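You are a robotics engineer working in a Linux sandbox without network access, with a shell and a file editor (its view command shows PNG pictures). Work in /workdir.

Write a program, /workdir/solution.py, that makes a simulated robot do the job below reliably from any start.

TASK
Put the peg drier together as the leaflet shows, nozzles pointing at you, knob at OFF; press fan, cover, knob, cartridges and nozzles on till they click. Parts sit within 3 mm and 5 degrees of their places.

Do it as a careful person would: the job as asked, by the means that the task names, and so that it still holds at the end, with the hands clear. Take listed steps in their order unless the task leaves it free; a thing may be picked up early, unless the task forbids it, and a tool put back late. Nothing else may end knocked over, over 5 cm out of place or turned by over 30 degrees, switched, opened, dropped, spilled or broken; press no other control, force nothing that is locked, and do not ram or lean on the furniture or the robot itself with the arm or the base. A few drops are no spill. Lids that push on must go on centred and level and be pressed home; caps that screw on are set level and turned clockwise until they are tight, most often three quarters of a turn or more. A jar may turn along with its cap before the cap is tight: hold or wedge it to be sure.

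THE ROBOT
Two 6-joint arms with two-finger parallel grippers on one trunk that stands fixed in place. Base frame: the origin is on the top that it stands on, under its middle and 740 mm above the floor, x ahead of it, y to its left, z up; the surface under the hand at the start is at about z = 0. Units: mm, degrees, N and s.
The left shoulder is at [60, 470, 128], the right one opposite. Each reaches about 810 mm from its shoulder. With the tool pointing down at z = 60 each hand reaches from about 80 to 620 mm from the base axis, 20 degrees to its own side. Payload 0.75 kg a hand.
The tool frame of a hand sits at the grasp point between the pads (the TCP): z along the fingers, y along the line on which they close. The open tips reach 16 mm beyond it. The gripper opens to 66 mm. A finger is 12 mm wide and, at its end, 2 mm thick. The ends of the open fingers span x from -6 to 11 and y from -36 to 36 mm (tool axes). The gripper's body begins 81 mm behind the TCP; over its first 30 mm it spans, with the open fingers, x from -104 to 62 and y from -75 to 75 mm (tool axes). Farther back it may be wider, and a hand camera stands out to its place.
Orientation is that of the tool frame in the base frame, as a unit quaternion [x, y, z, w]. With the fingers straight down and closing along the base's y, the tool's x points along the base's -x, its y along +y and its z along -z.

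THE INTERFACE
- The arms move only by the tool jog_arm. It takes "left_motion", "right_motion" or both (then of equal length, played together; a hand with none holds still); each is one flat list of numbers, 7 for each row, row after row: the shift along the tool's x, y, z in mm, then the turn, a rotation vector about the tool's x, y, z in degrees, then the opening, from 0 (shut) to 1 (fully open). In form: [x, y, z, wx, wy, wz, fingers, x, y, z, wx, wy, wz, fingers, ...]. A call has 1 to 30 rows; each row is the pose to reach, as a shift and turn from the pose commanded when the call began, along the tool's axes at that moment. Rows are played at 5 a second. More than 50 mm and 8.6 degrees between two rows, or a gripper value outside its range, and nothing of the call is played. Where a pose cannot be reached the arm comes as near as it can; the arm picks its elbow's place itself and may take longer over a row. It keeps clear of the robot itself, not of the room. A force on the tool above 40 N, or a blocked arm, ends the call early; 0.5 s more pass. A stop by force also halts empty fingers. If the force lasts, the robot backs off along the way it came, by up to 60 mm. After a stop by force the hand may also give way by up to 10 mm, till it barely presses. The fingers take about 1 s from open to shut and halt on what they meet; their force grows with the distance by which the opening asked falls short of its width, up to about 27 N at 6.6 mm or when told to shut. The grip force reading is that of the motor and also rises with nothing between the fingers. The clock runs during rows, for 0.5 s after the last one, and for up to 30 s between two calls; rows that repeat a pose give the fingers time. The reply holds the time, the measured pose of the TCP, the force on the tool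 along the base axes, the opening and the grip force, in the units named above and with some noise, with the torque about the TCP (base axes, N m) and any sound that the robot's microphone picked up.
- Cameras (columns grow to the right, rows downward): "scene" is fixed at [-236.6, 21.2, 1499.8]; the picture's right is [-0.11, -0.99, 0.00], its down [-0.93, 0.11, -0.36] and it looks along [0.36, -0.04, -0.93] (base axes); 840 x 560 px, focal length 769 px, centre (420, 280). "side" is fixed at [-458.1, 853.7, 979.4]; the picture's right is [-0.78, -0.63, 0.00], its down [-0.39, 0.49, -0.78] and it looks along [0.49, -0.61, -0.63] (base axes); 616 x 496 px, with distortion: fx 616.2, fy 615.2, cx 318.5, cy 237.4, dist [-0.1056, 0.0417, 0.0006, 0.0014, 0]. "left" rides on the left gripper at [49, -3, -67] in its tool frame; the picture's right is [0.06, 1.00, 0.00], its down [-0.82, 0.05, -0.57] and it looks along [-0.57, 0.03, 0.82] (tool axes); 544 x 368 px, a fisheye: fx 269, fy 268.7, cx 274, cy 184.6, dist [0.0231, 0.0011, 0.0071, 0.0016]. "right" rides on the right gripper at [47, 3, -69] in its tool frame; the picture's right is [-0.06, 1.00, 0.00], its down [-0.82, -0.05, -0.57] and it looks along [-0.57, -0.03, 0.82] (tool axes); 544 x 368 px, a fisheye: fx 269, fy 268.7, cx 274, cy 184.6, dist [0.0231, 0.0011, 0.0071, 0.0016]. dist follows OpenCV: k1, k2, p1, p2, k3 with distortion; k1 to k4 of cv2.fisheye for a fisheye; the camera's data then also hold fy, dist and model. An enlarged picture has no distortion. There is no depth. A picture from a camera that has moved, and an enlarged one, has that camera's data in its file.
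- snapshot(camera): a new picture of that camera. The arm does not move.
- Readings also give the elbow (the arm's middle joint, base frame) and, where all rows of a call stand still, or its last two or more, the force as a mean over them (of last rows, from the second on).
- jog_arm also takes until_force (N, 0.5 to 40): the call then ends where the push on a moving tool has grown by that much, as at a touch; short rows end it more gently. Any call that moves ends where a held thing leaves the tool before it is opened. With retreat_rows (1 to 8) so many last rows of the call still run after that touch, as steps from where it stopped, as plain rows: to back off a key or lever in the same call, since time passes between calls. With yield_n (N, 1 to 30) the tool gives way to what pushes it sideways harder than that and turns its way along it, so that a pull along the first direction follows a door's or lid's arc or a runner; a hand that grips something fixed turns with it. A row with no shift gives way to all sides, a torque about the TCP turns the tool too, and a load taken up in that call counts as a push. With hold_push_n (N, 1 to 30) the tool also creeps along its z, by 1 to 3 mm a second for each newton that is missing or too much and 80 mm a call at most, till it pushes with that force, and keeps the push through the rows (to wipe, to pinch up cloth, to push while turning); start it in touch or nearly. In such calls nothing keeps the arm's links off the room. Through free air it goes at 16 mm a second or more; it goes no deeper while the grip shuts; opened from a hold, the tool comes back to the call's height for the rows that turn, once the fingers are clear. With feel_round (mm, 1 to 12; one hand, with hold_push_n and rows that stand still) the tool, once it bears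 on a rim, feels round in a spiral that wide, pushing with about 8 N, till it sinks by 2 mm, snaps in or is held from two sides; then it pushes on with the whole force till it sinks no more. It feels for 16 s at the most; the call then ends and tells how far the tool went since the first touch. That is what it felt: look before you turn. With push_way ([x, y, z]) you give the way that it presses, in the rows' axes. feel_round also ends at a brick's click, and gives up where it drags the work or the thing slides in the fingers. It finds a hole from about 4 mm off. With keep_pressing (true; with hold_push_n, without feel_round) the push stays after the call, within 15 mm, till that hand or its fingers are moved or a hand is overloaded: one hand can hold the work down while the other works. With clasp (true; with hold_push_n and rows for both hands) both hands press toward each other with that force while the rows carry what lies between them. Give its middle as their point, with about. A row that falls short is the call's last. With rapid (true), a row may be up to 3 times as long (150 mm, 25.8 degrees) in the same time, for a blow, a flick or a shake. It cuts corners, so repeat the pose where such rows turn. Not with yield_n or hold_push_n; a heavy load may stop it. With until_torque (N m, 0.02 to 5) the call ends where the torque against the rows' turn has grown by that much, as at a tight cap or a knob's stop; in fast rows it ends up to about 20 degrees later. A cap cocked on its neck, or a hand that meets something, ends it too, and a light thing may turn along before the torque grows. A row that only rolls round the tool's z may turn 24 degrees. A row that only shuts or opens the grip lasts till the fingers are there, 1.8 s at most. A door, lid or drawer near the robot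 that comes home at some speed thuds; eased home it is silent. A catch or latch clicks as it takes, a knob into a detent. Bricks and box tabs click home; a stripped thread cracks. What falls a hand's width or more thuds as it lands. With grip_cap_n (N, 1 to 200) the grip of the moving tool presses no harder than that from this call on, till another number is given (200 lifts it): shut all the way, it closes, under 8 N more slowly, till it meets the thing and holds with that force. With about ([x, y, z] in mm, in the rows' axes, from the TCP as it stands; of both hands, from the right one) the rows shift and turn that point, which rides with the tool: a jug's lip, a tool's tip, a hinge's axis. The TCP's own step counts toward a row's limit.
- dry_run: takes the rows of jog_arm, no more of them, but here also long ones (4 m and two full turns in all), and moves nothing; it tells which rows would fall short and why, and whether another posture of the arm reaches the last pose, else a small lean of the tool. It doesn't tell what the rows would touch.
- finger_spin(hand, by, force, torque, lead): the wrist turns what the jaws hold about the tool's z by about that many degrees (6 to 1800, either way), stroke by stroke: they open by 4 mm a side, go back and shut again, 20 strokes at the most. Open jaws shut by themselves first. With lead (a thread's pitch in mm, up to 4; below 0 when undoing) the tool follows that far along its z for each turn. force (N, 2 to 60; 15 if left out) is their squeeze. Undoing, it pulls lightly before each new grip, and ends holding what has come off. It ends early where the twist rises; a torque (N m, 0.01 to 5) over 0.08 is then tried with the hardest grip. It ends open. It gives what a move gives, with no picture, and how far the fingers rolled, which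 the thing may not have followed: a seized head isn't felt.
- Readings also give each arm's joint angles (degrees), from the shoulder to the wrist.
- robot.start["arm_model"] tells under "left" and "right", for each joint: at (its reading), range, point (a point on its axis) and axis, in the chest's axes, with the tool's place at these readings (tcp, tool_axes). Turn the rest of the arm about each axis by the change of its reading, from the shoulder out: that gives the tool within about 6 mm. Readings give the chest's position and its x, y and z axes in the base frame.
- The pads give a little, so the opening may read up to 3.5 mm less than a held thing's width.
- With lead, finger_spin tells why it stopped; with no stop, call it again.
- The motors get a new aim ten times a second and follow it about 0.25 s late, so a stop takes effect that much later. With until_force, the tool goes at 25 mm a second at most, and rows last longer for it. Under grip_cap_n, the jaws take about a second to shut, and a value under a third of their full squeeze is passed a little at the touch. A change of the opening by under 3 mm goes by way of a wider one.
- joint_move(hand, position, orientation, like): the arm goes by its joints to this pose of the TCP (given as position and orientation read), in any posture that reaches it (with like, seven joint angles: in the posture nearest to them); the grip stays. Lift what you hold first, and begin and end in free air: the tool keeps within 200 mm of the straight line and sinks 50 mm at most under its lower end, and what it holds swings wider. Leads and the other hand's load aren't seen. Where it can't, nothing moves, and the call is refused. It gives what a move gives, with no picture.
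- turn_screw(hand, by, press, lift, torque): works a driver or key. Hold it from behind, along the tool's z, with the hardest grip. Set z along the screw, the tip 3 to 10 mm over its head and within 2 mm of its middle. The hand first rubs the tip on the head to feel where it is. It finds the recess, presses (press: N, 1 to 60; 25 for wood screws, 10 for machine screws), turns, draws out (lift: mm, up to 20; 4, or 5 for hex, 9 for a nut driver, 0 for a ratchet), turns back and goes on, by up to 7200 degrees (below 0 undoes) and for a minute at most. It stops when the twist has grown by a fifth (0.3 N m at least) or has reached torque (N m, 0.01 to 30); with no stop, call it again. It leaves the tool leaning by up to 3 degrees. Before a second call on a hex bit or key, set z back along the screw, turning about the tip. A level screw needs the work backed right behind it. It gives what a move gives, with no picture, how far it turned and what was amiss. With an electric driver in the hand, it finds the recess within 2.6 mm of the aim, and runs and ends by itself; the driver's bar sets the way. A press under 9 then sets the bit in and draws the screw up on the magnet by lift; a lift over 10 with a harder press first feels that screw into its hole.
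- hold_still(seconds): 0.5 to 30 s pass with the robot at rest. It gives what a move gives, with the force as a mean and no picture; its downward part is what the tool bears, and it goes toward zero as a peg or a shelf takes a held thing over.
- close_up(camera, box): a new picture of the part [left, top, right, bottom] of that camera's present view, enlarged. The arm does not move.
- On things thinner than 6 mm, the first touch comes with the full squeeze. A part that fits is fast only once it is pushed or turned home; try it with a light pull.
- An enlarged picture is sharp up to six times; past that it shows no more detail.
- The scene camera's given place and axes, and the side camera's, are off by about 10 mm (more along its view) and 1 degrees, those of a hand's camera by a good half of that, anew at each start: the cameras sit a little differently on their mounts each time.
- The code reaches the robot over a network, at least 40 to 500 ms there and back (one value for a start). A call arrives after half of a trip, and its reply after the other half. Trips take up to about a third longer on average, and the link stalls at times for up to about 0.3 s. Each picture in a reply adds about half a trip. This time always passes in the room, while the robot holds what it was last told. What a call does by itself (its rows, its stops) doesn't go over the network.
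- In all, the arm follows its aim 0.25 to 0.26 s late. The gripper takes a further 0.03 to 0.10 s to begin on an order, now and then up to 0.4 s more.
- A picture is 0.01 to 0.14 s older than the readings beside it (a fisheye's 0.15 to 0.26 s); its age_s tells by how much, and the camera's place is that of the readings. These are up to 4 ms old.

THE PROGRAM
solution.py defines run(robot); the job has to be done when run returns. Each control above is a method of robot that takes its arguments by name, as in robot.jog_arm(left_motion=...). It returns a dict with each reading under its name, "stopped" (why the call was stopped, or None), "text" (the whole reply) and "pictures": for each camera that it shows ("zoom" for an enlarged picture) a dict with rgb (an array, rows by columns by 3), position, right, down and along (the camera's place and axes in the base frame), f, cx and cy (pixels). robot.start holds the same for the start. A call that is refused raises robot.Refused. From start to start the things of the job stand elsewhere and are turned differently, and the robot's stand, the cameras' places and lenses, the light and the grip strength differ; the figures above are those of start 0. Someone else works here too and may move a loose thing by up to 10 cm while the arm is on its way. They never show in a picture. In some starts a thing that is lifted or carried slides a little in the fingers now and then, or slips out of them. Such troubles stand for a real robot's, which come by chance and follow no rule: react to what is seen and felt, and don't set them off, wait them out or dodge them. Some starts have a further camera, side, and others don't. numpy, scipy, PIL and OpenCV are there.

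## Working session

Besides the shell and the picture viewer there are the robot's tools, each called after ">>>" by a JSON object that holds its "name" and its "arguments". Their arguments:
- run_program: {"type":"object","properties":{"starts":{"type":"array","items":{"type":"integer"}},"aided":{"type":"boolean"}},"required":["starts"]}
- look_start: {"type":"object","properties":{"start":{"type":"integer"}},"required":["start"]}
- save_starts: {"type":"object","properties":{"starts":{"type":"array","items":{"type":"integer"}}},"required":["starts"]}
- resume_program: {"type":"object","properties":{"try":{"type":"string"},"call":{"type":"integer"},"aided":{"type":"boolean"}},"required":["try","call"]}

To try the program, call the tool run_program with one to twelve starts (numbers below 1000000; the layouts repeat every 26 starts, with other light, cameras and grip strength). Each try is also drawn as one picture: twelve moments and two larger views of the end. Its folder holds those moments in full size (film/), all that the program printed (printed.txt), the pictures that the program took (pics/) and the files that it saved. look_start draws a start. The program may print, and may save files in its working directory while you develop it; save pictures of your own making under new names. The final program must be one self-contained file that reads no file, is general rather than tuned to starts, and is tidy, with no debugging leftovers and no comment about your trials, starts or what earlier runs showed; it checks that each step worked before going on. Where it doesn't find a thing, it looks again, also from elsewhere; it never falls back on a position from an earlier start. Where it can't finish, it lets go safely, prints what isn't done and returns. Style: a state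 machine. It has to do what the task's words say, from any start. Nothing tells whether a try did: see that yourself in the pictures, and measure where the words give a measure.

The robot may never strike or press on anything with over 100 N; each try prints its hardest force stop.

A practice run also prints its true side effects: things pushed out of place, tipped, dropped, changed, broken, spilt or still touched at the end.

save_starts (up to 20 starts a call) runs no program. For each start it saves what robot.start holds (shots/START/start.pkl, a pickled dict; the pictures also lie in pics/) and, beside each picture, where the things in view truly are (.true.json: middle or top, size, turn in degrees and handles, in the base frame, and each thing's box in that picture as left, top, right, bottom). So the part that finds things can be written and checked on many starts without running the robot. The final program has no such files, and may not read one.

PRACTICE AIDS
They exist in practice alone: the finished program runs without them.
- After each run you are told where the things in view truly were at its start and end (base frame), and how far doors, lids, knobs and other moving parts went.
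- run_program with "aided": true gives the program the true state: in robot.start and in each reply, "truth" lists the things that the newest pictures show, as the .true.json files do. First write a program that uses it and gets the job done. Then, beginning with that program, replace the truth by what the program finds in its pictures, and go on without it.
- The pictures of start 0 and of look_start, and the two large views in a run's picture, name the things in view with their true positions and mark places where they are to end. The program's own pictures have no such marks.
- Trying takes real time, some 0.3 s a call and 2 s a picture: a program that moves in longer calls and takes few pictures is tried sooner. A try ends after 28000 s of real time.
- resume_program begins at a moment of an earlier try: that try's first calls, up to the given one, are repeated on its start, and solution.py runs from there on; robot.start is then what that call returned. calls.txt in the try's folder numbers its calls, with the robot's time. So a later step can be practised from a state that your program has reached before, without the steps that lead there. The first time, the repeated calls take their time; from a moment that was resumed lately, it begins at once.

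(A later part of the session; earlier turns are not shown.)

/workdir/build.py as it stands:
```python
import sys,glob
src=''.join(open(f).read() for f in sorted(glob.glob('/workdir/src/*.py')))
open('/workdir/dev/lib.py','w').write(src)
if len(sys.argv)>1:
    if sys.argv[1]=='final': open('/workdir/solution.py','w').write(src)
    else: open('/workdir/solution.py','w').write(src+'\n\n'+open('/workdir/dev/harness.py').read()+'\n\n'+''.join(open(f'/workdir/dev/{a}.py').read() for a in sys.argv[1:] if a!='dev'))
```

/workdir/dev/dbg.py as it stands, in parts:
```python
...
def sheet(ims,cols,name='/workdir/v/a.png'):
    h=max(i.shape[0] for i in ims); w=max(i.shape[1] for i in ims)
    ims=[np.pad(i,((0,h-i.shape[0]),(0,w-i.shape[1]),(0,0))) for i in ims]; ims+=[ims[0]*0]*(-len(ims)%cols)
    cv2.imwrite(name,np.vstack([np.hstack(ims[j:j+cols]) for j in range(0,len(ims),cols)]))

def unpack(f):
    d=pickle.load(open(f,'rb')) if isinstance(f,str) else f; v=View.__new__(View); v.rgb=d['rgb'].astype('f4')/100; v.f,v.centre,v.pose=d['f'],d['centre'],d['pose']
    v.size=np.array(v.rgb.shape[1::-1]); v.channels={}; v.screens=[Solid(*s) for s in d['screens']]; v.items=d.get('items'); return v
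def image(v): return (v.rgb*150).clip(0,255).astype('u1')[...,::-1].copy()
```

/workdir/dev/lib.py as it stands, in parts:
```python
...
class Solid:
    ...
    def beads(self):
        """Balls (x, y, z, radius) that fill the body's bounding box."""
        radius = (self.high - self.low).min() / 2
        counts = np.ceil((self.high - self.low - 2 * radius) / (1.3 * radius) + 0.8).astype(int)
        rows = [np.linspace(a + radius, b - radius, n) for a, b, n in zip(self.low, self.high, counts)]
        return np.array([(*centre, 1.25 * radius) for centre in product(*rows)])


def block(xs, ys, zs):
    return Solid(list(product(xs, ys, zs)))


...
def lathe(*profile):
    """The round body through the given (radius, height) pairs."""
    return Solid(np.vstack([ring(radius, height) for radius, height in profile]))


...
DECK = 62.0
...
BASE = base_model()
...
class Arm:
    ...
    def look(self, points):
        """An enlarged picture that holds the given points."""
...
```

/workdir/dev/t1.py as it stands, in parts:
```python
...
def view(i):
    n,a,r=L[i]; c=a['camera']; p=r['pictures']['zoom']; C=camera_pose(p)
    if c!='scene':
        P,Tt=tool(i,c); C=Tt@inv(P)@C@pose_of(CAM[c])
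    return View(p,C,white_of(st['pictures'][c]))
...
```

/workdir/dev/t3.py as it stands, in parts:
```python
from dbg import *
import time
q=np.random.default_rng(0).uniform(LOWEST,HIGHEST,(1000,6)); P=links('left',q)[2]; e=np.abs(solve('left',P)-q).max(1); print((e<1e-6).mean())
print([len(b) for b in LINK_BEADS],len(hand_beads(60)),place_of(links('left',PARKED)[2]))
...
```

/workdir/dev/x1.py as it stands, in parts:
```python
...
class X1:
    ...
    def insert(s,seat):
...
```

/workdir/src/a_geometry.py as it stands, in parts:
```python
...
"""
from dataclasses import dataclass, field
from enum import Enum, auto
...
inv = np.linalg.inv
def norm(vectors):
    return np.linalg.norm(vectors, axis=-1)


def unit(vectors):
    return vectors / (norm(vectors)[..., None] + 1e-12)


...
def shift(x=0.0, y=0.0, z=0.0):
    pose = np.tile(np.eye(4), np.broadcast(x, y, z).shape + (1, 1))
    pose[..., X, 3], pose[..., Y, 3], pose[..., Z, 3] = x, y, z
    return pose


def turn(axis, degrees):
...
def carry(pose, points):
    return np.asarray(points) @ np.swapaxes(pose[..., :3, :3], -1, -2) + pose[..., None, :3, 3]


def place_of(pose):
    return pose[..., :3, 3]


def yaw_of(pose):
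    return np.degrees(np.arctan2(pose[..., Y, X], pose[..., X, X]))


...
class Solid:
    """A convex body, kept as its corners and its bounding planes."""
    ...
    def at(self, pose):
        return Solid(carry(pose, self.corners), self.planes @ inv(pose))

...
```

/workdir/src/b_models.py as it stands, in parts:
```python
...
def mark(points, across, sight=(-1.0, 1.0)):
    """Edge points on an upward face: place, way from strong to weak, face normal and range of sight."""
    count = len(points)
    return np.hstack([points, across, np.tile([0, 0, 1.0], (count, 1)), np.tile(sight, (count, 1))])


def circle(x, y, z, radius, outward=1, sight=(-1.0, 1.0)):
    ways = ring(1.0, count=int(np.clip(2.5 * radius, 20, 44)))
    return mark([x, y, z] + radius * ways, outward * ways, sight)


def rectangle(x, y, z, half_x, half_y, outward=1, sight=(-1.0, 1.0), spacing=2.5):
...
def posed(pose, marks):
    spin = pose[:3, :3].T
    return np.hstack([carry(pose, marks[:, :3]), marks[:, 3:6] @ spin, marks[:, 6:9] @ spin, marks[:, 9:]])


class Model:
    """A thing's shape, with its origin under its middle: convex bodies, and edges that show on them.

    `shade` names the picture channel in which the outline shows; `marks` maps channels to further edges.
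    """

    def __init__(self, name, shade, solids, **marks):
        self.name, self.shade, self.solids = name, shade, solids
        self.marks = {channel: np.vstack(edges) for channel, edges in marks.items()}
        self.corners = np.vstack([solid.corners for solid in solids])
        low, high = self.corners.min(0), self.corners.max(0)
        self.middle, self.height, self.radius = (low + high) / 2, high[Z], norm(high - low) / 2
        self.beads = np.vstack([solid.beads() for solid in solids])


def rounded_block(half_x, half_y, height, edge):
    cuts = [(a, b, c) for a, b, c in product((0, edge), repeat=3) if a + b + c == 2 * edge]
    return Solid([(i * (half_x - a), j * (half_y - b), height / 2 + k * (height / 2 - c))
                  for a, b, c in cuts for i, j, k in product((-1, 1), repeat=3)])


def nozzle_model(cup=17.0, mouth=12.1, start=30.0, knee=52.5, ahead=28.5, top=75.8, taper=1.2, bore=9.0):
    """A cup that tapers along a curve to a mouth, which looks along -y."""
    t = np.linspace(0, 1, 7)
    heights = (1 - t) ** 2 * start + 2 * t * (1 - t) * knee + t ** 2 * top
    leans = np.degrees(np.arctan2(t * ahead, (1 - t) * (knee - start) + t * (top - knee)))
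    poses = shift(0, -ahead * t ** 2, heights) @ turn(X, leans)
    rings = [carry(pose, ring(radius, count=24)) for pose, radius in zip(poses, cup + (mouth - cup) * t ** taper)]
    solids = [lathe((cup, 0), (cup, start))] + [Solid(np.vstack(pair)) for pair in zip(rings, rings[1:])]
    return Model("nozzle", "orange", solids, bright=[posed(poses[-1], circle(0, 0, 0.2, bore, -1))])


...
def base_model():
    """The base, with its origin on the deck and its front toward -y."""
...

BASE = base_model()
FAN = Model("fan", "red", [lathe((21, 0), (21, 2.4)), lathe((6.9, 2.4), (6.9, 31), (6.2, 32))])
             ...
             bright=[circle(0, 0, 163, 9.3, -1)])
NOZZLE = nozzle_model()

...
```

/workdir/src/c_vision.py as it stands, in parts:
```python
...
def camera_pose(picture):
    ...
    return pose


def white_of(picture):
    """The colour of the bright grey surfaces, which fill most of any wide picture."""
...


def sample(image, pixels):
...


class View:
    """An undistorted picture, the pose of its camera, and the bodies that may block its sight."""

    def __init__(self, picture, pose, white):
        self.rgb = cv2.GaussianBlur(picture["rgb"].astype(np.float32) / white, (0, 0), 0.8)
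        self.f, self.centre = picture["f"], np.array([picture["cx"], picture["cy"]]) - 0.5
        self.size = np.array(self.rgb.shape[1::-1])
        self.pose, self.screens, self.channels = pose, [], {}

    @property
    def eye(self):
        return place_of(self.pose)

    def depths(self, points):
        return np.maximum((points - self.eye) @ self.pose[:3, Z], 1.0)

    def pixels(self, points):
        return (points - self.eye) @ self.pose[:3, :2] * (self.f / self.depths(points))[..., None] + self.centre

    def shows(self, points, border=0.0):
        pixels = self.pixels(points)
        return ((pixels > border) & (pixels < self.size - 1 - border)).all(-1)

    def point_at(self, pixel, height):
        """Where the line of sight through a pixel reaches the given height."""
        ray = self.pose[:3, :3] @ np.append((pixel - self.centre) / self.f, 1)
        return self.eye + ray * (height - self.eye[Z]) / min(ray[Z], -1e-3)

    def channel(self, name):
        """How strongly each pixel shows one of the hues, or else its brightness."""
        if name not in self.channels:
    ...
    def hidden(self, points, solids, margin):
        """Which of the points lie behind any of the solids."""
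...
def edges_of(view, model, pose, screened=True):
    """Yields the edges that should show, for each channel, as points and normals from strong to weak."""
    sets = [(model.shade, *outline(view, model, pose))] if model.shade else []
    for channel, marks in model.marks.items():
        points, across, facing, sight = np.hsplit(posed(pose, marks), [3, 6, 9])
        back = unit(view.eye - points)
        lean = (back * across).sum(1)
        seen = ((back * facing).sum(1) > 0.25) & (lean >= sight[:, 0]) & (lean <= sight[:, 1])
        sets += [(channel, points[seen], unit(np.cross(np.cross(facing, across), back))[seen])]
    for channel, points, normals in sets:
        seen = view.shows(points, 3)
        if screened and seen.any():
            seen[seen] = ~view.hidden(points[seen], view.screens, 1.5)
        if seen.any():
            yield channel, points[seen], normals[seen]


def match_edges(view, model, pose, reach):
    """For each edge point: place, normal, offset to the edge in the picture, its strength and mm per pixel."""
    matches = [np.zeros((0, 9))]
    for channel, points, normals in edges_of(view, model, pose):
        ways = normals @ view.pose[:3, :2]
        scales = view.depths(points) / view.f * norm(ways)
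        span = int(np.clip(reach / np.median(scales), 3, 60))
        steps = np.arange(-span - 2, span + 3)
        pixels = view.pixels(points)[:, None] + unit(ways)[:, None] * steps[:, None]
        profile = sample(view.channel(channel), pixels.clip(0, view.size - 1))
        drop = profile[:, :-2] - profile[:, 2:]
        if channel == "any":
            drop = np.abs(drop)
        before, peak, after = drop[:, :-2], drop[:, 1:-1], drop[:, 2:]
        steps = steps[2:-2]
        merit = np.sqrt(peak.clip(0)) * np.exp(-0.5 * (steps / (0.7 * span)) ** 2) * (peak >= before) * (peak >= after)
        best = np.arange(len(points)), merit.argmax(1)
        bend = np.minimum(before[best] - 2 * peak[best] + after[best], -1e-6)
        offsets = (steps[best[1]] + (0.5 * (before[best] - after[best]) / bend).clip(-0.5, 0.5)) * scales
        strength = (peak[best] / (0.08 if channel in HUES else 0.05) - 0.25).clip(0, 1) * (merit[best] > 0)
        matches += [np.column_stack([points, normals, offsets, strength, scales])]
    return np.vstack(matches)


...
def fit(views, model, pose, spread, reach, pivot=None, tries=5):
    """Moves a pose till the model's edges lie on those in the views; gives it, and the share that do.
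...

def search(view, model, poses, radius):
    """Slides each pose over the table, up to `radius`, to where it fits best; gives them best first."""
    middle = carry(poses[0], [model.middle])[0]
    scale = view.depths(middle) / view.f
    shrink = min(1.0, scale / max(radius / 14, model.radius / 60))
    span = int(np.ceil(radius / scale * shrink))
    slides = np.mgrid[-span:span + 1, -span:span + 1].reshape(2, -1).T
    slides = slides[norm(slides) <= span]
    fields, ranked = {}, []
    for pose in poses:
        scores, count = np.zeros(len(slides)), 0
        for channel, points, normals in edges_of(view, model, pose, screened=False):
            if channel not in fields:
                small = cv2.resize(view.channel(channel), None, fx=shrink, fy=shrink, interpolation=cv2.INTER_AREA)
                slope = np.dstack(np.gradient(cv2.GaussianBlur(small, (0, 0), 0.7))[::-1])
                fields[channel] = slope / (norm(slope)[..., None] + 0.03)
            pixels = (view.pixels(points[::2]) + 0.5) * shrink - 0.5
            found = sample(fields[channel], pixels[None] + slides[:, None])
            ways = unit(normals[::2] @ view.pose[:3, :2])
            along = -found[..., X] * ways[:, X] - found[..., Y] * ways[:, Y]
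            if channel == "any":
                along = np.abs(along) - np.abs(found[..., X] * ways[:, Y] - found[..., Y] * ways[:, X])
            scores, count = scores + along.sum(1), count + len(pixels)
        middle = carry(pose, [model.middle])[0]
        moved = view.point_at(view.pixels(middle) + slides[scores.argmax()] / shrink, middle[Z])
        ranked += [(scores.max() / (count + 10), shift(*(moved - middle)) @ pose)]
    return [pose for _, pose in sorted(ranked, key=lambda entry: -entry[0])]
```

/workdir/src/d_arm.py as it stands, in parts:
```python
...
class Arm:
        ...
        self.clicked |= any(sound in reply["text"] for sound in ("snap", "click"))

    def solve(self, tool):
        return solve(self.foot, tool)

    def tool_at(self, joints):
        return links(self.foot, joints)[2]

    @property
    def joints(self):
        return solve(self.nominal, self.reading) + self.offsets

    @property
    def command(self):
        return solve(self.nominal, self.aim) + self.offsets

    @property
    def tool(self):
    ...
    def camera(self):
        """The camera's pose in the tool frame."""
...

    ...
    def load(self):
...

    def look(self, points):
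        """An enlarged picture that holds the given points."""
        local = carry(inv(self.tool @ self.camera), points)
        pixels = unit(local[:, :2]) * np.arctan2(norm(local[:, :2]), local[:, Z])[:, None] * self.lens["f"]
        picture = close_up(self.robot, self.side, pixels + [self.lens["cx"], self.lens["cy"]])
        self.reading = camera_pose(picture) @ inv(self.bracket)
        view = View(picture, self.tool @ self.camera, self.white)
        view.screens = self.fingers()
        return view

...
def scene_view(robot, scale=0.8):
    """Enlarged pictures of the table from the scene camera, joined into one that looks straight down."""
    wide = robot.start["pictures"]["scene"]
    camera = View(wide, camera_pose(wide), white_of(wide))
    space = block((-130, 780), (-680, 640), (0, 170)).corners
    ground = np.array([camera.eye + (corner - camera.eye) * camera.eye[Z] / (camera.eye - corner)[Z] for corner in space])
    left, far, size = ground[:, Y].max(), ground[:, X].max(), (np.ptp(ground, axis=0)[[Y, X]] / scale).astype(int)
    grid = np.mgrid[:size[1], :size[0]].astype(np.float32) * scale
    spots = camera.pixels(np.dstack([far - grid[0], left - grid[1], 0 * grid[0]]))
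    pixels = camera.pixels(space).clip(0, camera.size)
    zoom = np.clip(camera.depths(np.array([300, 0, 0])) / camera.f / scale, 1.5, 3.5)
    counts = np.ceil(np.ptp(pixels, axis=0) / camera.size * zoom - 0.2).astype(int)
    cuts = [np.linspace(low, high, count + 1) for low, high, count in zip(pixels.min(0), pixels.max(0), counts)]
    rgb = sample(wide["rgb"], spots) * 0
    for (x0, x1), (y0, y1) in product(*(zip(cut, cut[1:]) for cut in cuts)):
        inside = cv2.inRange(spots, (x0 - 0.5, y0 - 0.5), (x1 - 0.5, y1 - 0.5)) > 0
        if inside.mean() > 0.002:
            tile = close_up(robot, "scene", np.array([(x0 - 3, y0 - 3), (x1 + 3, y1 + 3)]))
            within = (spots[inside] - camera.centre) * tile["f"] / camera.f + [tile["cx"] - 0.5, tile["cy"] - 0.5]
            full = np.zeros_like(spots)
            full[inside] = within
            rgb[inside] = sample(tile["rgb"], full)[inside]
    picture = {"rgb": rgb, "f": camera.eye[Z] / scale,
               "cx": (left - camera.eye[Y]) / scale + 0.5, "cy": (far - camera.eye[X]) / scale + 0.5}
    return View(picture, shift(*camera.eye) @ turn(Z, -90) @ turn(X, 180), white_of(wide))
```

```bash
cd /workdir && export OMP_NUM_THREADS=1 && head -30 runs/016_start2/calls.txt; for n in 2 5 35 10 11 14 16 17 18 23 24 25; do echo -n "$n: "; grep -h misfit -A1 runs/016_start$n/printed.txt | tr '\n' ' '; echo; done; sed -n 1,12p runs/016_start2/texts.txt | cut -c1-400; grep -h "age" runs/016_start2/pics/*.json | head -3; ls runs/016_start2/pics | head -5
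```

```text
1 0.8 s joint_move
2 1.6 s joint_move
3 3.7 s jog_arm
4 6.2 s jog_arm
5 6.3 s close_up
6 6.5 s close_up
7 6.6 s close_up
8 6.8 s close_up
9 6.9 s close_up
10 7.0 s close_up
11 7.2 s close_up
12 7.4 s close_up
13 7.5 s close_up
14 12.6 s jog_arm
15 12.6 s close_up
16 15.4 s jog_arm
17 15.4 s close_up
18 19.6 s jog_arm
19 19.7 s close_up
20 23.3 s jog_arm
21 23.4 s close_up
22 29.5 s jog_arm
23 33.3 s jog_arm
24 33.3 s close_up
25 36.2 s jog_arm
26 36.2 s close_up
27 38.2 s jog_arm
28 38.3 s close_up
29 43.9 s jog_arm
30 45.8 s jog_arm
2: misfit [0.8  0.92 2.25 1.47 1.45 1.13 2.44 2.99 2.44 3.01 1.55 1.88 1.11 1.73] 
5: misfit [1.56 1.3  1.27 1.12 0.8  0.86 0.23 0.52 0.47 0.8  1.07 0.94 1.7 ] 
35: misfit [3.15 2.07 1.97 0.74 0.8  1.5  1.2  1.08 0.93 0.63 1.77 0.6  3.73 2.11] 
10: misfit [0.53 0.2  0.42 0.35 0.32 0.26 0.75 0.43 0.51 0.86 0.61 0.88 1.83 0.61] 
11: misfit [1.77 0.69 1.59 2.23 0.65 0.39 0.91 0.62 0.91 0.48 1.33 0.72 0.6 ] 
14: misfit [0.48 0.92 1.12 1.66 1.12 0.73 1.   0.71 0.58 0.62 0.93 0.3  0.45 0.33] 
16: misfit [0.62 0.72 0.85 0.39 0.71 0.52 0.85 1.75 1.26 0.59 0.93 1.01 1.03] 
17: misfit [0.6  0.42 0.52 0.31 0.16 0.77 0.45 0.39 1.13 0.98 0.32 0.37 0.27 0.83] 
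18: misfit [0.59 2.99 0.89 1.22 1.04 1.18 1.04 2.27 1.09 1.25 0.6  2.94 4.23 1.95] 
23: misfit [0.72 0.51 0.69 0.51 0.45 0.75 0.75 0.62 0.75 2.13 0.82 1.35 0.4  0.54] 
24: misfit [0.43 0.19 1.16 1.23 0.43 0.99 0.56 0.61 0.15 0.32 0.4  0.21 0.21 0.33] 
25: misfit [1.06 2.38 0.69 0.46 1.45 0.66 1.37 0.53 0.56 0.44 0.3  0.69 2.02 0.39] 
#1 joint_move {'hand': 'left', 'position': [396.6, 469.8, 270.5], 'orientation': [0.0, 0.9999800005999799, 0.0019999600011999597, -0.00599988000359988], 'like': [0.1, -3.4, 0.0, 85.9, -0.2, 98.2, 0.1]}
time_s: 0.8
#2 joint_move {'hand': 'right', 'position': [351.9, -376.2, 276.2], 'orientation': [-0.0009999745009753337, 0.9999745009753336, -0.0009999745009753337, -0.006999821506827336], 'like': [17.7, -8.9, 0.0, 90.8, 0.1, 99.0, 17.6]}
time_s: 1.6
#3 jog_arm {'left_motion': (8, [77.747, 1.01, -202.095, 0.219, -43.277, -0.085, 1.0])}
time_s: 3.7
#4 jog_arm {'right_motion': (9, [33.565, -94.905, -196.677, 0.033, -43.392, 0.219, 1.0])}
time_s: 6.2
#5 close_up {'camera': 'scene', 'box': [0, 4, 283, 194]}
2.95 times; it has an f, cx and cy of its own
#6 close_up {'camera': 'scene', 'box': [0, 188, 283, 377]}
2.96 times; it has an f, cx and cy of its own
{"position": [350.3, 467.9, 339.5], "right": [-0.0595, 0.9982, 0.0039], "down": [0.8232, 0.0468, 0.5658], "along": [0.5646, 0.0369, -0.8246], "f": 269.0, "cx": 274.0, "cy": 184.6, "fy": 268.7, "dist": [0.0231, 0.0011, 0.0071, 0.0016], "model": "fisheye", "age_s": 0.192}
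{"position": [305.5, -372.5, 344.9], "right": [0.0584, 0.9982, -0.0027], "down": [0.8244, -0.0467, 0.5641], "along": [0.563, -0.0352, -0.8257], "f": 269.0, "cx": 274.0, "cy": 184.6, "fy": 268.7, "dist": [0.0231, 0.0011, 0.0071, 0.0016], "model": "fisheye", "age_s": 0.207}
{"position": [-93.9, -36.6, 1140.5], "right": [0.0393, -0.9992, 0.0], "down": [-0.94, -0.037, -0.3392], "along": [0.3389, 0.0133, -0.9407], "f": 641.3, "cx": 420.0, "cy": 280.0, "age_s": 0.042}
000_left.json
000_left.png
000_right.json
000_right.png
000_scene.json
```

```bash
cd /workdir && for n in 2 5 35 10 11 14 16 17 18 23 24 25; do python - <<E
import numpy as np
r=[l.split() for l in open('runs/016_start$n/calls.txt')]
t=np.array([float(x[1]) for x in r]); d=[t[i]-t[i-1] for i in range(5,len(r)) if r[i][3]=='close_up' and r[i-1][3]=='jog_arm']
print($n,np.mean(d).round(2))
E
done; sed -n 26,40p runs/016_start2/texts.txt | cut -c1-300; cat runs/016_start2/pics/$(ls runs/016_start2/pics | grep json | sed -n 20p)
```

```text
2 0.06
5 0.08
35 0.1
10 0.31
11 0.11
14 0.34
16 0.22
17 0.24
18 0.11
23 0.14
24 0.29
25 0.12
2.96 times; it has an f, cx and cy of its own
#14 jog_arm {'left_motion': (20, [106.598, -513.157, 138.627, -0.262, 38.845, -89.369, 1.0])}
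time_s: 12.6
#15 close_up {'camera': 'left', 'box': [199, 6, 368, 267]}
1.78 times; it has an f, cx and cy of its own
#16 jog_arm {'left_motion': (10, [-135.589, -34.314, -11.677, -7.769, 27.698, -40.921, 1.0])}
time_s: 15.4
#17 close_up {'camera': 'left', 'box': [119, 21, 381, 288]}
1.64 times; it has an f, cx and cy of its own
#18 jog_arm {'left_motion': (17, [-26.137, 178.529, 90.776, 13.568, -35.137, 80.107, 1.0])}
time_s: 19.6
#19 close_up {'camera': 'left', 'box': [180, 0, 401, 241]}
1.82 times; it has an f, cx and cy of its own
#20 jog_arm {'left_motion': (14, [-206.925, -56.843, 23.219, -11.059, 54.405, 11.924, 1.0])}
time_s: 23.3
{"position": [402.2, 12.9, 298.2], "right": [-0.488, -0.8398, 0.238], "down": [-0.8462, 0.5219, 0.1068], "along": [-0.2139, -0.1493, -0.9654], "f": 301.8, "cx": 314.4, "cy": 354.5, "age_s": 0.163}
```

```bash
cd /workdir && export OMP_NUM_THREADS=1
python - <<'E'
import sys; sys.path.insert(0,'dev')
from dbg import *
ims=[image(unpack(f'runs/016_start{n}/fits/{k}.pkl')) for n,k in ((14,'019_sweep'),(14,'020_sweep'),(24,'020_sweep'),(10,'018_sweep'),(17,'020_sweep'),(18,'020_sweep'))]
sheet(ims,3)
E
```

```text
(no output)
```

View /workdir/v/a.png

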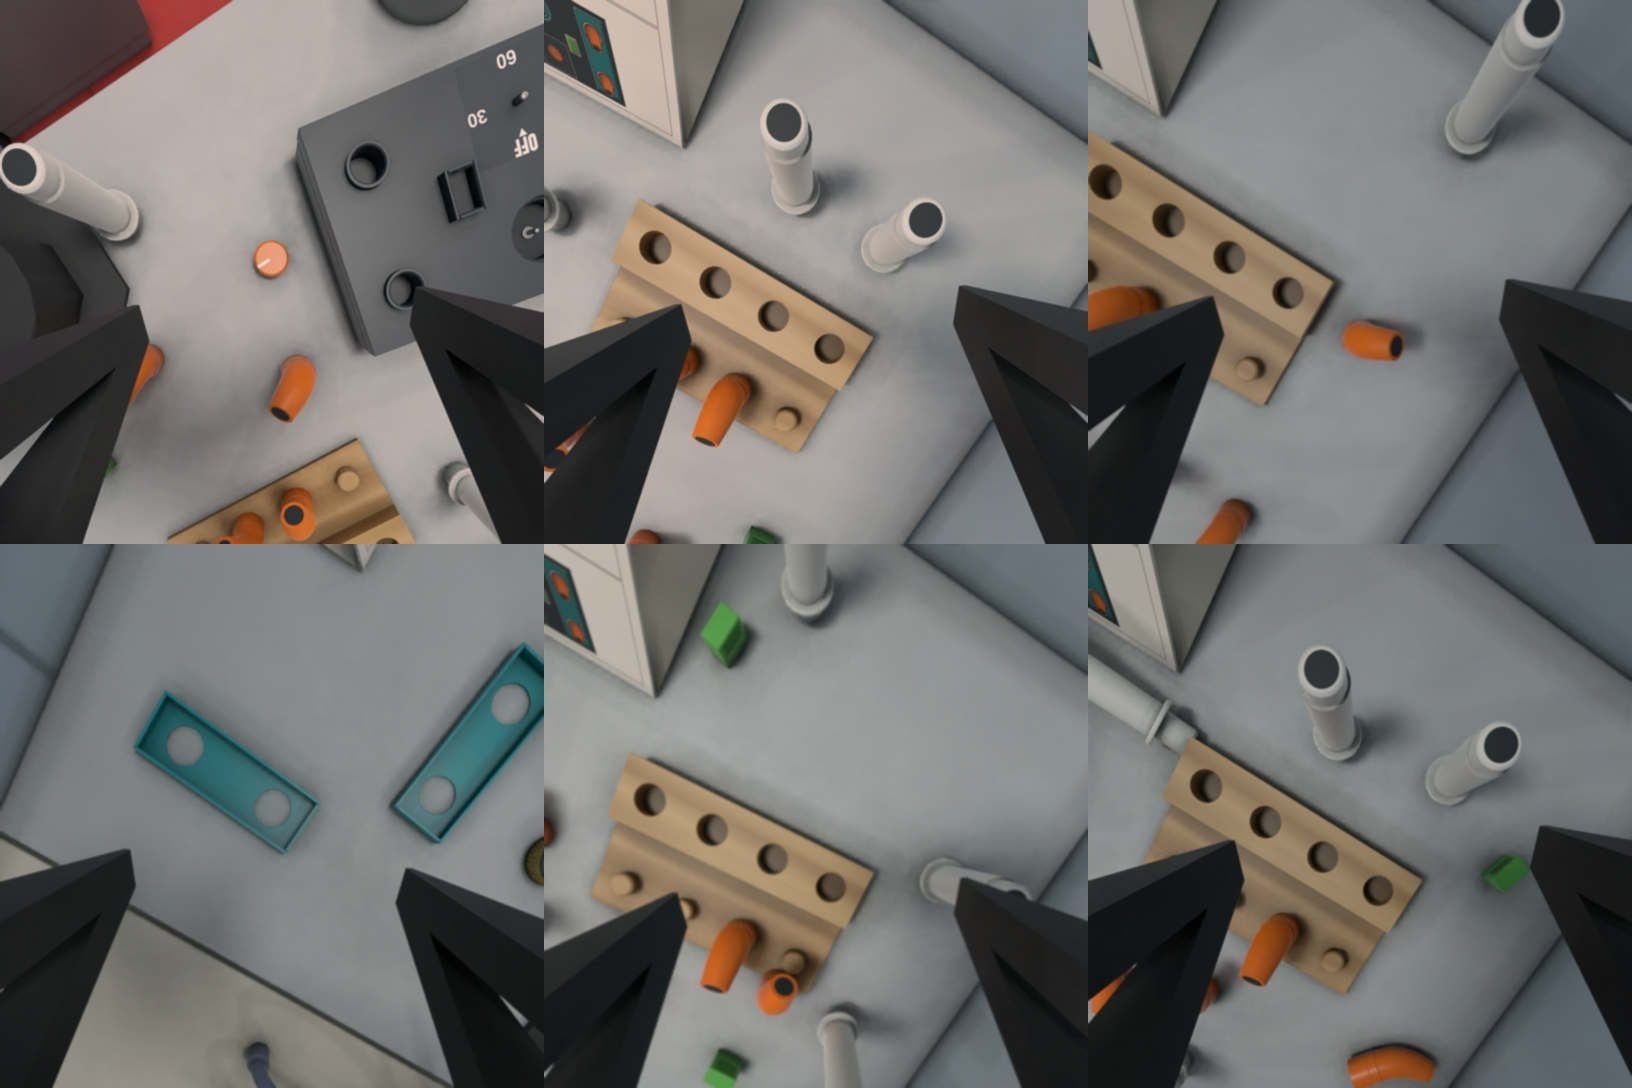

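```bash
cd /workdir && export OMP_NUM_THREADS=1 && python - <<'E'
import re
s=open('src/c_vision.py').read()
old=s[s.index('class View:'):s.index('    @property\n    def eye')]
new='''class View:
    """An undistorted picture, the pose of its camera, and the bodies that may block its sight."""

    def __init__(self, rgb, f, centre, pose, screens=()):
        self.rgb, self.f, self.centre, self.pose, self.screens = rgb, f, centre, pose, list(screens)
        self.size, self.channels = np.array(rgb.shape[1::-1]), {}
        self.known = cv2.erode(np.uint8(rgb[..., 0] > 0), np.ones((7, 7)), borderValue=0)

    @classmethod
    def of(cls, picture, pose, white):
        rgb = picture["rgb"].astype(np.float32) / white
        rgb = (cv2.GaussianBlur(rgb, (0, 0), 0.8) + 1e-3) * picture.get("known", 1)
        return cls(rgb, picture["f"], np.array([picture["cx"], picture["cy"]]) - 0.5, pose)

    def part(self, pixels, border, shrink=1.0):
        """The part of the view that holds the pixels, made smaller by a factor."""
        low, high = np.floor(pixels.min(0) - border), np.ceil(pixels.max(0) + border)
        rgb = cv2.warpAffine(self.rgb, np.column_stack([np.eye(2), -low]), (high - low).astype(int),
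                             flags=cv2.INTER_NEAREST)
        rgb = cv2.resize(rgb, None, fx=shrink, fy=shrink, interpolation=cv2.INTER_AREA)
        return View(rgb, self.f * shrink, (self.centre - low + 0.5) * shrink - 0.5, self.pose, self.screens)

'''
s=s.replace(old,new)
old=s[s.index('    def shows('):s.index('    def point_at')]
s=s.replace(old,'''    def shows(self, points):
        return sample(self.known, self.pixels(points)[None])[0] > 0

    def scale_at(self, point):
        """The size of a pixel there."""
        return self.depths(point) / self.f

''')
s=s.replace("seen = view.shows(points, 3)\n        if screened and seen.any():\n            seen[seen] = ~view.hidden(points[seen], view.screens, 1.5)",
"seen = view.shows(points) if screened and len(points) else np.ones(len(points), bool)\n        if screened and seen.any():\n            seen[seen] = ~view.hidden(points[seen], view.screens, 1.5)")
s=s.replace("scales = view.depths(points) / view.f * norm(ways)","scales = view.scale_at(points) * norm(ways)")
s=s[:s.index('def search(')]+'''def doubled(ways):
    """Directions in a picture with their angles doubled, so that opposite ones become the same."""
    x, y = ways[..., X], ways[..., Y]
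    return np.stack([x * x - y * y, 2 * x * y], -1) / (np.hypot(x, y)[..., None] + 1e-6)


def search(view, model, poses, radius):
    """Slides each pose over the table, up to `radius`, to where it fits best; gives them best first."""
    middles = carry(poses, [model.middle])[:, 0]
    scale = view.scale_at(middles[0])
    shrink = min(1.0, scale / np.clip(model.radius / 40, 0.8, 2.5))
    span = int(radius / scale * shrink) + 1
    corners = view.pixels(carry(poses, model.corners[::1 + len(model.corners) // 60])).reshape(-1, 2)
    small = view.part(corners.clip(-view.size / 2, 1.5 * view.size), (span + 4) / shrink, shrink)
    fields, ranked = {}, []
    for pose, middle in zip(poses, middles):
        scores, count = np.zeros((2 * span + 1,) * 2), 0
        for channel, points, normals in edges_of(small, model, pose, screened=False):
            if channel not in fields:
                slope = np.dstack(np.gradient(cv2.GaussianBlur(small.channel(channel), (0, 0), 0.8))[::-1])
                fall = -slope * (small.known / (norm(slope) + 0.025))[..., None]
                fields[channel] = np.float32(doubled(fall) if channel == "any" else fall)
            stencil = np.zeros((*(small.size[::-1] - 2 * span), 2), np.float32)
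            ways = unit(normals @ view.pose[:3, :2])
            x, y = (small.pixels(points).round() - span).clip(0, small.size - 2 * span - 1).astype(int).T
            np.add.at(stencil, (y, x), doubled(ways) if channel == "any" else ways)
            scores, count = scores + cv2.matchTemplate(fields[channel], stencil, cv2.TM_CCORR), count + len(points)
        _, best, _, slide = cv2.minMaxLoc(scores)
        moved = small.point_at(small.pixels(middle) + slide - span, middle[Z])
        ranked += [(best / (count + 20), shift(*(moved - middle)) @ pose)]
    return [pose for _, pose in sorted(ranked, key=lambda entry: -entry[0])]
'''
open('src/c_vision.py','w').write(s)
s=open('src/d_arm.py').read()
s=s.replace("view = View(picture, self.tool @ self.camera, self.white)","view = View.of(picture, self.tool @ self.camera, self.white)")
s=s.replace("camera = View(wide, camera_pose(wide), white_of(wide))","camera = View.of(wide, camera_pose(wide), white_of(wide))")
s=s.replace('''picture = {"rgb": rgb, "f"''','''picture = {"rgb": rgb, "known": rgb.any(2, keepdims=True), "f"''')
s=s.replace("return View(picture, shift(*camera.eye)","return View.of(picture, shift(*camera.eye)")
s=s.replace('''        """An enlarged picture that holds the given points."""
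''','''        """An enlarged picture that holds the given points, taken once the arm has come to rest."""
        time.sleep(0.5)
''')
open('src/d_arm.py','w').write(s)
s=open('src/a_geometry.py').read()
s=s.replace("from dataclasses","import time\nfrom dataclasses")
open('src/a_geometry.py','w').write(s)
s=open('dev/dbg.py').read()
s=s[:s.index('def unpack')]+'''def unpack(f):
    d=pickle.load(open(f,'rb')) if isinstance(f,str) else f; rgb=d['rgb'].astype('f4')/100
    v=View(rgb,d['f'],d['centre'],d['pose'],[Solid(*s) for s in d['screens']]); v.items=d.get('items'); return v
def image(v): return (v.rgb*150).clip(0,255).astype('u1')[...,::-1].copy()
def runfile(n,name):
    import glob; return sorted(glob.glob(f'/workdir/runs/*_start{n}/fits/*_{name}.pkl'))
'''
open('dev/dbg.py','w').write(s)
E
python build.py && cat dev/t2.py && python - <<'E'
import sys; sys.path.insert(0,'dev')
from dbg import *
import time
ims=[]
for n in (14,24):
    v=unpack(f'runs/016_start{n}/fits/016_scene1.pkl'); c=pickle.load(open(f'runs/016_start{n}/cal.pkl','rb'))
    t=time.time(); g=search(v,BASE,shift(310,0,DECK)@turn(Z,np.arange(0,360,4.)),300); print(time.time()-t)
    P,a=fit([v],BASE,g[0],[10,10,20,.5,.5,3],5); print(place_of(P),yaw_of(P),a,place_of(c['base']),yaw_of(c['base']),v.eye)
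    v.pose=c['base']@inv(P)@v.pose
    # rectify leaflet plane & rack
    if n==14:
        for T,w,h in ((shift(430,-370,8)@turn(Z,-90),300,220),(shift(520,-15,0)@turn(Z,-90)@turn(X,60)@shift(y=150),500,360)):
            k=2 if w>400 else 2.5; g=np.mgrid[:int(h*k),:int(w*k)]/k; pts=carry(T,np.dstack([g[1]-w/2,h/2-g[0],0*g[0]]))
            ims.append((sample(v.rgb,v.pixels(pts))*150).clip(0,255).astype('u1')[...,::-1])
sheet(ims,2)
E
```

```text
from t1 import *
from scipy.optimize import minimize
import sys
out=pickle.load(open('t1.pkl','rb'))
def setup(m):
    a,b,c,d,h,x,y=IDX[m]; P,P2,G=out[m.name]; S=[]
    S.append([view(a),P,[10,10,5,.3,.3,20]])
    for i in (b,c,d):
        v=view(i); Tt=tool(i,h)[1]; op=L[b-1][2][h+'_opening']; Q=Tt@G
        if i!=b:
            Q0=search(v,m,[Q],30)[0]; Q0,s=fit([v],m,Q0,[20,20,20,4,4,4],4); Tt=Q0@inv(G); Q=Q0
        v.screens=fingers(Tt,op-1); S.append([v,Q,[10,10,10,4,4,4]])
    return S
def cost(m,S,upd=False):
    c=0
    for e in S:
        P,s=fit([e[0]],m,e[1],e[2],1.5); M=match_edges(e[0],m,P,1.5); r=M[:,6]; w=M[:,7]
        c+=(w*r**2/(r**2+.3**2)).sum()/w.sum()
        if upd: e[1]=P
    return c
def tube(a,b,c,d,e,f,g,h,i): return Model("tube","any",[lathe((a-1,0),(a,1.5),(a,b)),lathe((21,b),(21,max(c,b+1))),lathe((d,c),(d,e)),lathe((f,e),(f,163-g),(f-h,163))],bright=[circle(0,0,163.2,i,-1)])
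def noz(cup,start,knee,ahead,mouth,taper,bore,top): return nozzle_model(cup,mouth,start,knee,ahead,top,taper,bore)
def filt(a,b): return Model("filter","any",[lathe((25.5,0),(25.5,b))],bright=[circle(0,0,b,a),circle(0,0,b,25.5,-1)])
def knob(a,b,c,d,e,f,g): return Model("knob","orange",[lathe((a,0),(a,13),(b,13.2),(b,c-d),(b-d,c))],orange=[rectangle(0,e,20,f,g,-1,spacing=.8)])
def cover(a,b,c,d,e,f): return Model("cover","teal",[lathe((a,0),(a,b-1),(a-c,b))],bright=[circle(0,0,25,d+e*k+f*way,-way) for k in range(4) for way in (-1,1)])
def cart(a,b,c): return Model("cartridge","green",[rounded_block(a,b,40,abs(c)+.01)])
def fan(a,b,c): return Model("fan","red",[lathe((21,0),(21,a)),lathe((b,a),(b,c-1),(b-.7,c))])
def tray(a,b,c): return Model("tray","teal",[block((-29,29),(-85,85),(0,a))],teal=[circle(0,y,b,c,-1) for y in (-50,50)])
J={TUBE:(tube,[13,27,30,15,145,13,1.5,1,9]),NOZZLE:(noz,[16.9,30,51,29.1,12.3,1,9,75.6]),FILTER:(filt,[10.8,26]),KNOB:(knob,[15.8,15.5,19.7,1,8.6,1.5,6.3]),COVER:(cover,[29.5,24.7,1,7,5,1.2]),CARTRIDGE:(cart,[9,15,.6]),FAN:(fan,[2,7,32]),TRAY:(tray,[16,2,17.5])}
ims=[]
for m,(f,x0) in list(J.items())[int(sys.argv[1])::2]:
    S=setup(m); x=np.array(x0,float); c0=cost(f(*x),S,True)
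    for st in (1.5,.8,.4,.4,.2,.2,.1):
        c=cost(f(*x),S,True); c=cost(f(*x),S)
        for k in range(len(x)):
            for sg in (1,-1):
                for rep in range(3):
                    y=x.copy(); y[k]+=sg*st*(1 if x0[k]>16.95 else .3); cy=cost(f(*y),S)
                    if cy<c-1e-3: x,c=y,cy
                    else: break
    print(m.name,x,round(c0,2),round(c,2),place_of(S[0][1]))
    if m in (TUBE,NOZZLE): print(np.ptp(f(*x).corners,axis=0)); sheet([draw(e[0],[(f(*x),e[1])],crop=450) for e in S],4,f'/workdir/v/{m.name}.png')
0.7344634532928467
[201.68 -38.82  65.53] -98.43295781733987 0.9938650306748467 [199.66 -26.15  62.  ] -98.8592163256034 [  20.1 -179.7 1147. ]
0.8118174076080322
[309.88  90.93  50.67] -0.13913207180978385 1.0 [328.51  76.51  62.  ] -1.56960437880525 [ 229.6  134.6 1297. ]
```

View /workdir/v/a.png

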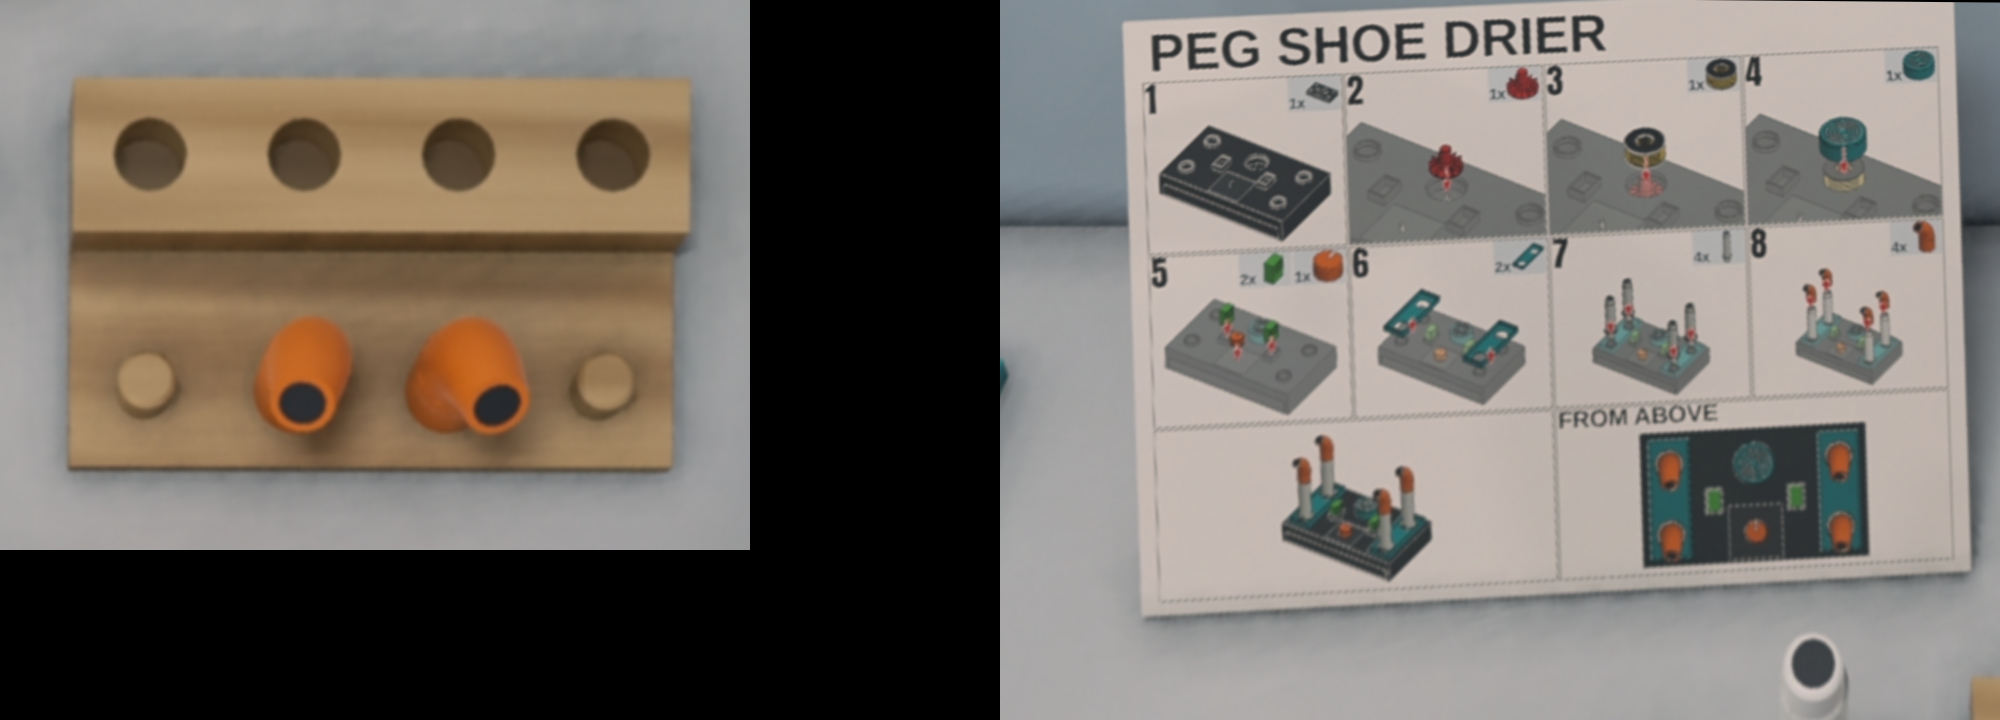

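```bash
cd /workdir && export OMP_NUM_THREADS=1 && python - <<'E'
s=open('src/b_models.py').read()
old=s[s.index('class Model:'):s.index('def rounded_block')]
new='''class Model:
    """A thing's shape, with its origin under its middle: convex bodies, and edges that show on them.

    `shade` names the picture channel in which the outline shows; `marks` maps channels to further edges.
    `period` is the turn after which it looks the same (0 if round); `lies` gives the ways it can lie on its
    side, each as a spin about its own axis and a tilt.
    """

    def __init__(self, name, shade, solids, period=360, lies=(), **marks):
        self.name, self.shade, self.solids, self.period = name, shade, solids, period
        self.marks = {channel: np.vstack(edges) for channel, edges in marks.items()}
        self.corners = np.vstack([solid.corners for solid in solids])
        low, high = self.corners.min(0), self.corners.max(0)
        self.middle, self.height, self.radius = (low + high) / 2, high[Z], norm(high - low) / 2
        self.beads = np.vstack([solid.beads() for solid in solids])
        self.rests = [self.resting(turn(Y, tilt) @ turn(Z, spin)) for spin, tilt in [(0, 0), *lies]]

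    def resting(self, pose, floor=0.0, place=(0, 0)):
        """The pose moved so that the thing touches the floor with its middle over the place."""
        x, y = place - carry(pose, [self.middle])[0, :2]
        return shift(x, y, floor - carry(pose, self.corners)[:, Z].min()) @ pose


'''
s=s.replace(old,new)
s=s.replace('''return Model("nozzle", "orange", solids, bright=''','''return Model("nozzle", "orange", solids, lies=[(0, 90), (180, 90), (90, 70)],
                 bright=''')
old=s[s.index('BASE = base_model()'):s.index('NOZZLE = nozzle_model()')]
new='''def leaflet_model():
    """The leaflet on its wedge, with its origin under its lower edge."""
    face = turn(X, 60)
    wedge = Solid([(x, y, z) for x in (-212, 212) for y, z in ((0, 0), (150, 260), (190, 260), (190, 0))])
    cells = np.array([(x, 181, 0) for x in range(-95, 200, 8)])
    prints = [rectangle(101, 44.5, 0, 56.5, 33, -1, spacing=5), mark(cells, np.tile([0, 1, 0], (len(cells), 1)))]
    return Model("leaflet", None, [wedge], any=[posed(face, rectangle(0, 149, 0, 209, 149, spacing=12))],
                 bright=[posed(face, marks) for marks in prints])


def rack_model():
    places = (-90, -30, 30, 90)
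    solids = [block((-120, 120), (-73, 73), (0, 8)), block((-120, 120), (13, 73), (8, 33))]
    solids += [lathe((11.5, 8), (11.5, 24)).at(shift(x, -42)) for x in places]
    return Model("rack", "wood", solids, bright=[circle(x, 43, 33, 14, -1) for x in places])


TABLE = Model("table", None, [block((-400, 400), (-600, 600), (-40, 0))],
              bright=[rectangle(0, 0, 0, 400, 600, spacing=12)])
LEAFLET, RACK, BASE = leaflet_model(), rack_model(), base_model()
FAN = Model("fan", "red", [lathe((21, 0), (21, 2.4)), lathe((6.9, 2.4), (6.9, 31), (6.2, 32))], 0, [(0, 116)])
FILTER = Model("filter", "any", [lathe((25.5, 0), (25.5, 26))], 0, [(0, 90)],
               bright=[circle(0, 0, 26, 10.8), circle(0, 0, 26, 25.5, -1)])
COVER = Model("cover", "teal", [lathe((29.5, 0), (29.5, 23.3), (28.2, 24.4))], 0, [(0, 90)],
              bright=[circle(0, 0, 25, r + 1.15 * way, -way) for r in (6.9, 11.9, 16.9, 21.9) for way in (-1, 1)])
CARTRIDGE = Model("cartridge", "green", [rounded_block(9, 15, 40, 1.0)], 180, [(0, 90), (90, 90)])
KNOB = Model("knob", "orange", [lathe((16, 0), (16, 13), (14.9, 18.6), (13.6, 19.8))], 360, [(0, 90)],
             orange=[rectangle(0, 8.3, 20, 1.65, 6.3, -1, spacing=0.8)])
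TRAY = Model("tray", "teal", [block((-29, 29), (-85, 85), (0, 16))], 180,
             teal=[circle(0, y, 2, 17.3, -1) for y in (-50, 50)])
TUBE = Model("tube", "any", [lathe((12, 0), (13, 1.5), (13, 27)), lathe((21, 27), (21, 30)),
                             lathe((15, 30), (15, 145)), lathe((13, 145), (13, 160.2), (11, 162.5))], 0, [(0, 93)],
             bright=[circle(0, 0, 163, 9.3, -1)])
'''
s=s.replace(old,new)
open('src/b_models.py','w').write(s)
E
python build.py && python - <<'E'
import sys; sys.path.insert(0,'dev')
from dbg import *
for n in (14,24,35,2,18):
    v=unpack(f'runs/016_start{n}/fits/016_scene1.pkl'); c=pickle.load(open(f'runs/016_start{n}/cal.pkl','rb'))
    P,a=fit([v],BASE,search(v,BASE,shift(310,0,DECK)@turn(Z,np.arange(0,360,4.)),300)[0],[10,10,20,.5,.5,3],5); v.pose=c['base']@inv(P)@v.pose
    out={}
    for name,p in [('rack',[490,-365,33]),('rack',[470,-365,33])]+[(t['name'],t['centre']) for t in c['truth'] if any(k in t['name'] for k in('nozzle','knob','fan'))]:
        x,y=v.pixels(np.array(p,float)).astype(int); r,g,b=np.median(v.rgb[y-8:y+8,x-8:x+8].reshape(-1,3),0); gr=(r+g+b)/3+.1
        print(n,name,np.round([(r-g)/gr,(g-b)/gr,gr],2),end='; ')
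    print()
import json
for n in range(26):
    for t in json.load(open(f'shots/{n}/pics/000_scene.true.json'))['things']:
        if t['tilt']>5: print(n,t['name'],t['centre'],t['yaw'],t['tilt'],t['foot_top_z'])
E
```

```text
14 rack [0.19 0.25 1.03]; 14 rack [0.2  0.26 0.98]; 14 fan wheel [0.92 0.02 0.56]; 14 timer knob [0.45 0.25 1.11]; 14 air nozzle [0.72 0.52 0.88]; 14 air nozzle [0.4  0.11 0.49]; 14 air nozzle [0.78 0.55 0.8 ]; 
24 rack [0.18 0.25 0.87]; 24 rack [0.24 0.31 0.42]; 24 fan wheel [0.62 0.01 0.89]; 24 timer knob [0.57 0.29 0.91]; 24 air nozzle [0.5  0.31 0.64]; 24 air nozzle [0.76 0.51 0.69]; 24 air nozzle [0.76 0.5  0.68]; 
35 rack [-0.    0.    1.17]; 35 rack [-0.01  0.01  1.09]; 35 fan wheel [0.51 0.02 0.78]; 35 timer knob [0.5  0.28 1.01]; 35 air nozzle [0.73 0.51 0.8 ]; 35 air nozzle [0.74 0.51 0.77]; 35 air nozzle [0.74 0.51 0.78]; 
2 rack [0.02 0.12 0.84]; 2 rack [0.24 0.29 0.75]; 2 fan wheel [0.98 0.03 0.53]; 2 timer knob [0.72 0.41 0.81]; 2 air nozzle [0.83 0.56 0.67]; 2 air nozzle [0.79 0.49 0.65]; 2 air nozzle [0.8  0.49 0.76]; 
18 rack [0.18 0.22 0.86]; 18 rack [0.22 0.28 0.77]; 18 fan wheel [0.78 0.03 0.53]; 18 timer knob [0.72 0.41 0.83]; 18 air nozzle [0.78 0.48 0.76]; 18 air nozzle [0.8  0.49 0.72]; 18 air nozzle [0.82 0.54 0.66]; 
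2 riser tube [282.0, -376.0, 18.0] -14.0 93 [-11.0, 47.0]
2 scent cartridge [310.0, -457.0, 9.0] -175.0 90 [0.0, 18.0]
5 riser tube [274.0, -599.0, 18.0] 87.0 93 [-9.0, 45.0]
5 air nozzle [289.0, -294.0, 23.0] 61.0 107 [-16.0, 61.0]
10 air nozzle [276.0, -447.0, 15.0] -71.0 90 [-6.0, 36.0]
11 riser tube [238.0, -546.0, 18.0] 48.0 93 [-14.0, 51.0]
17 air nozzle [287.0, -317.0, 15.0] -64.0 90 [-6.0, 36.0]
18 riser tube [492.0, -168.0, 48.0] 164.0 63 [-14.0, 111.0]
18 air nozzle [240.0, -258.0, 15.0] -30.0 90 [-6.0, 36.0]
22 riser tube [324.0, -484.0, 18.0] -144.0 93 [-14.0, 51.0]
23 riser tube [506.0, -558.0, 18.0] 40.0 93 [-15.0, 51.0]
23 air nozzle [208.0, -242.0, 15.0] -40.0 90 [-6.0, 36.0]
24 air nozzle [195.0, -235.0, 15.0] 125.0 90 [-6.0, 36.0]
25 riser tube [298.0, -213.0, 18.0] -103.0 93 [-11.0, 47.0]
```

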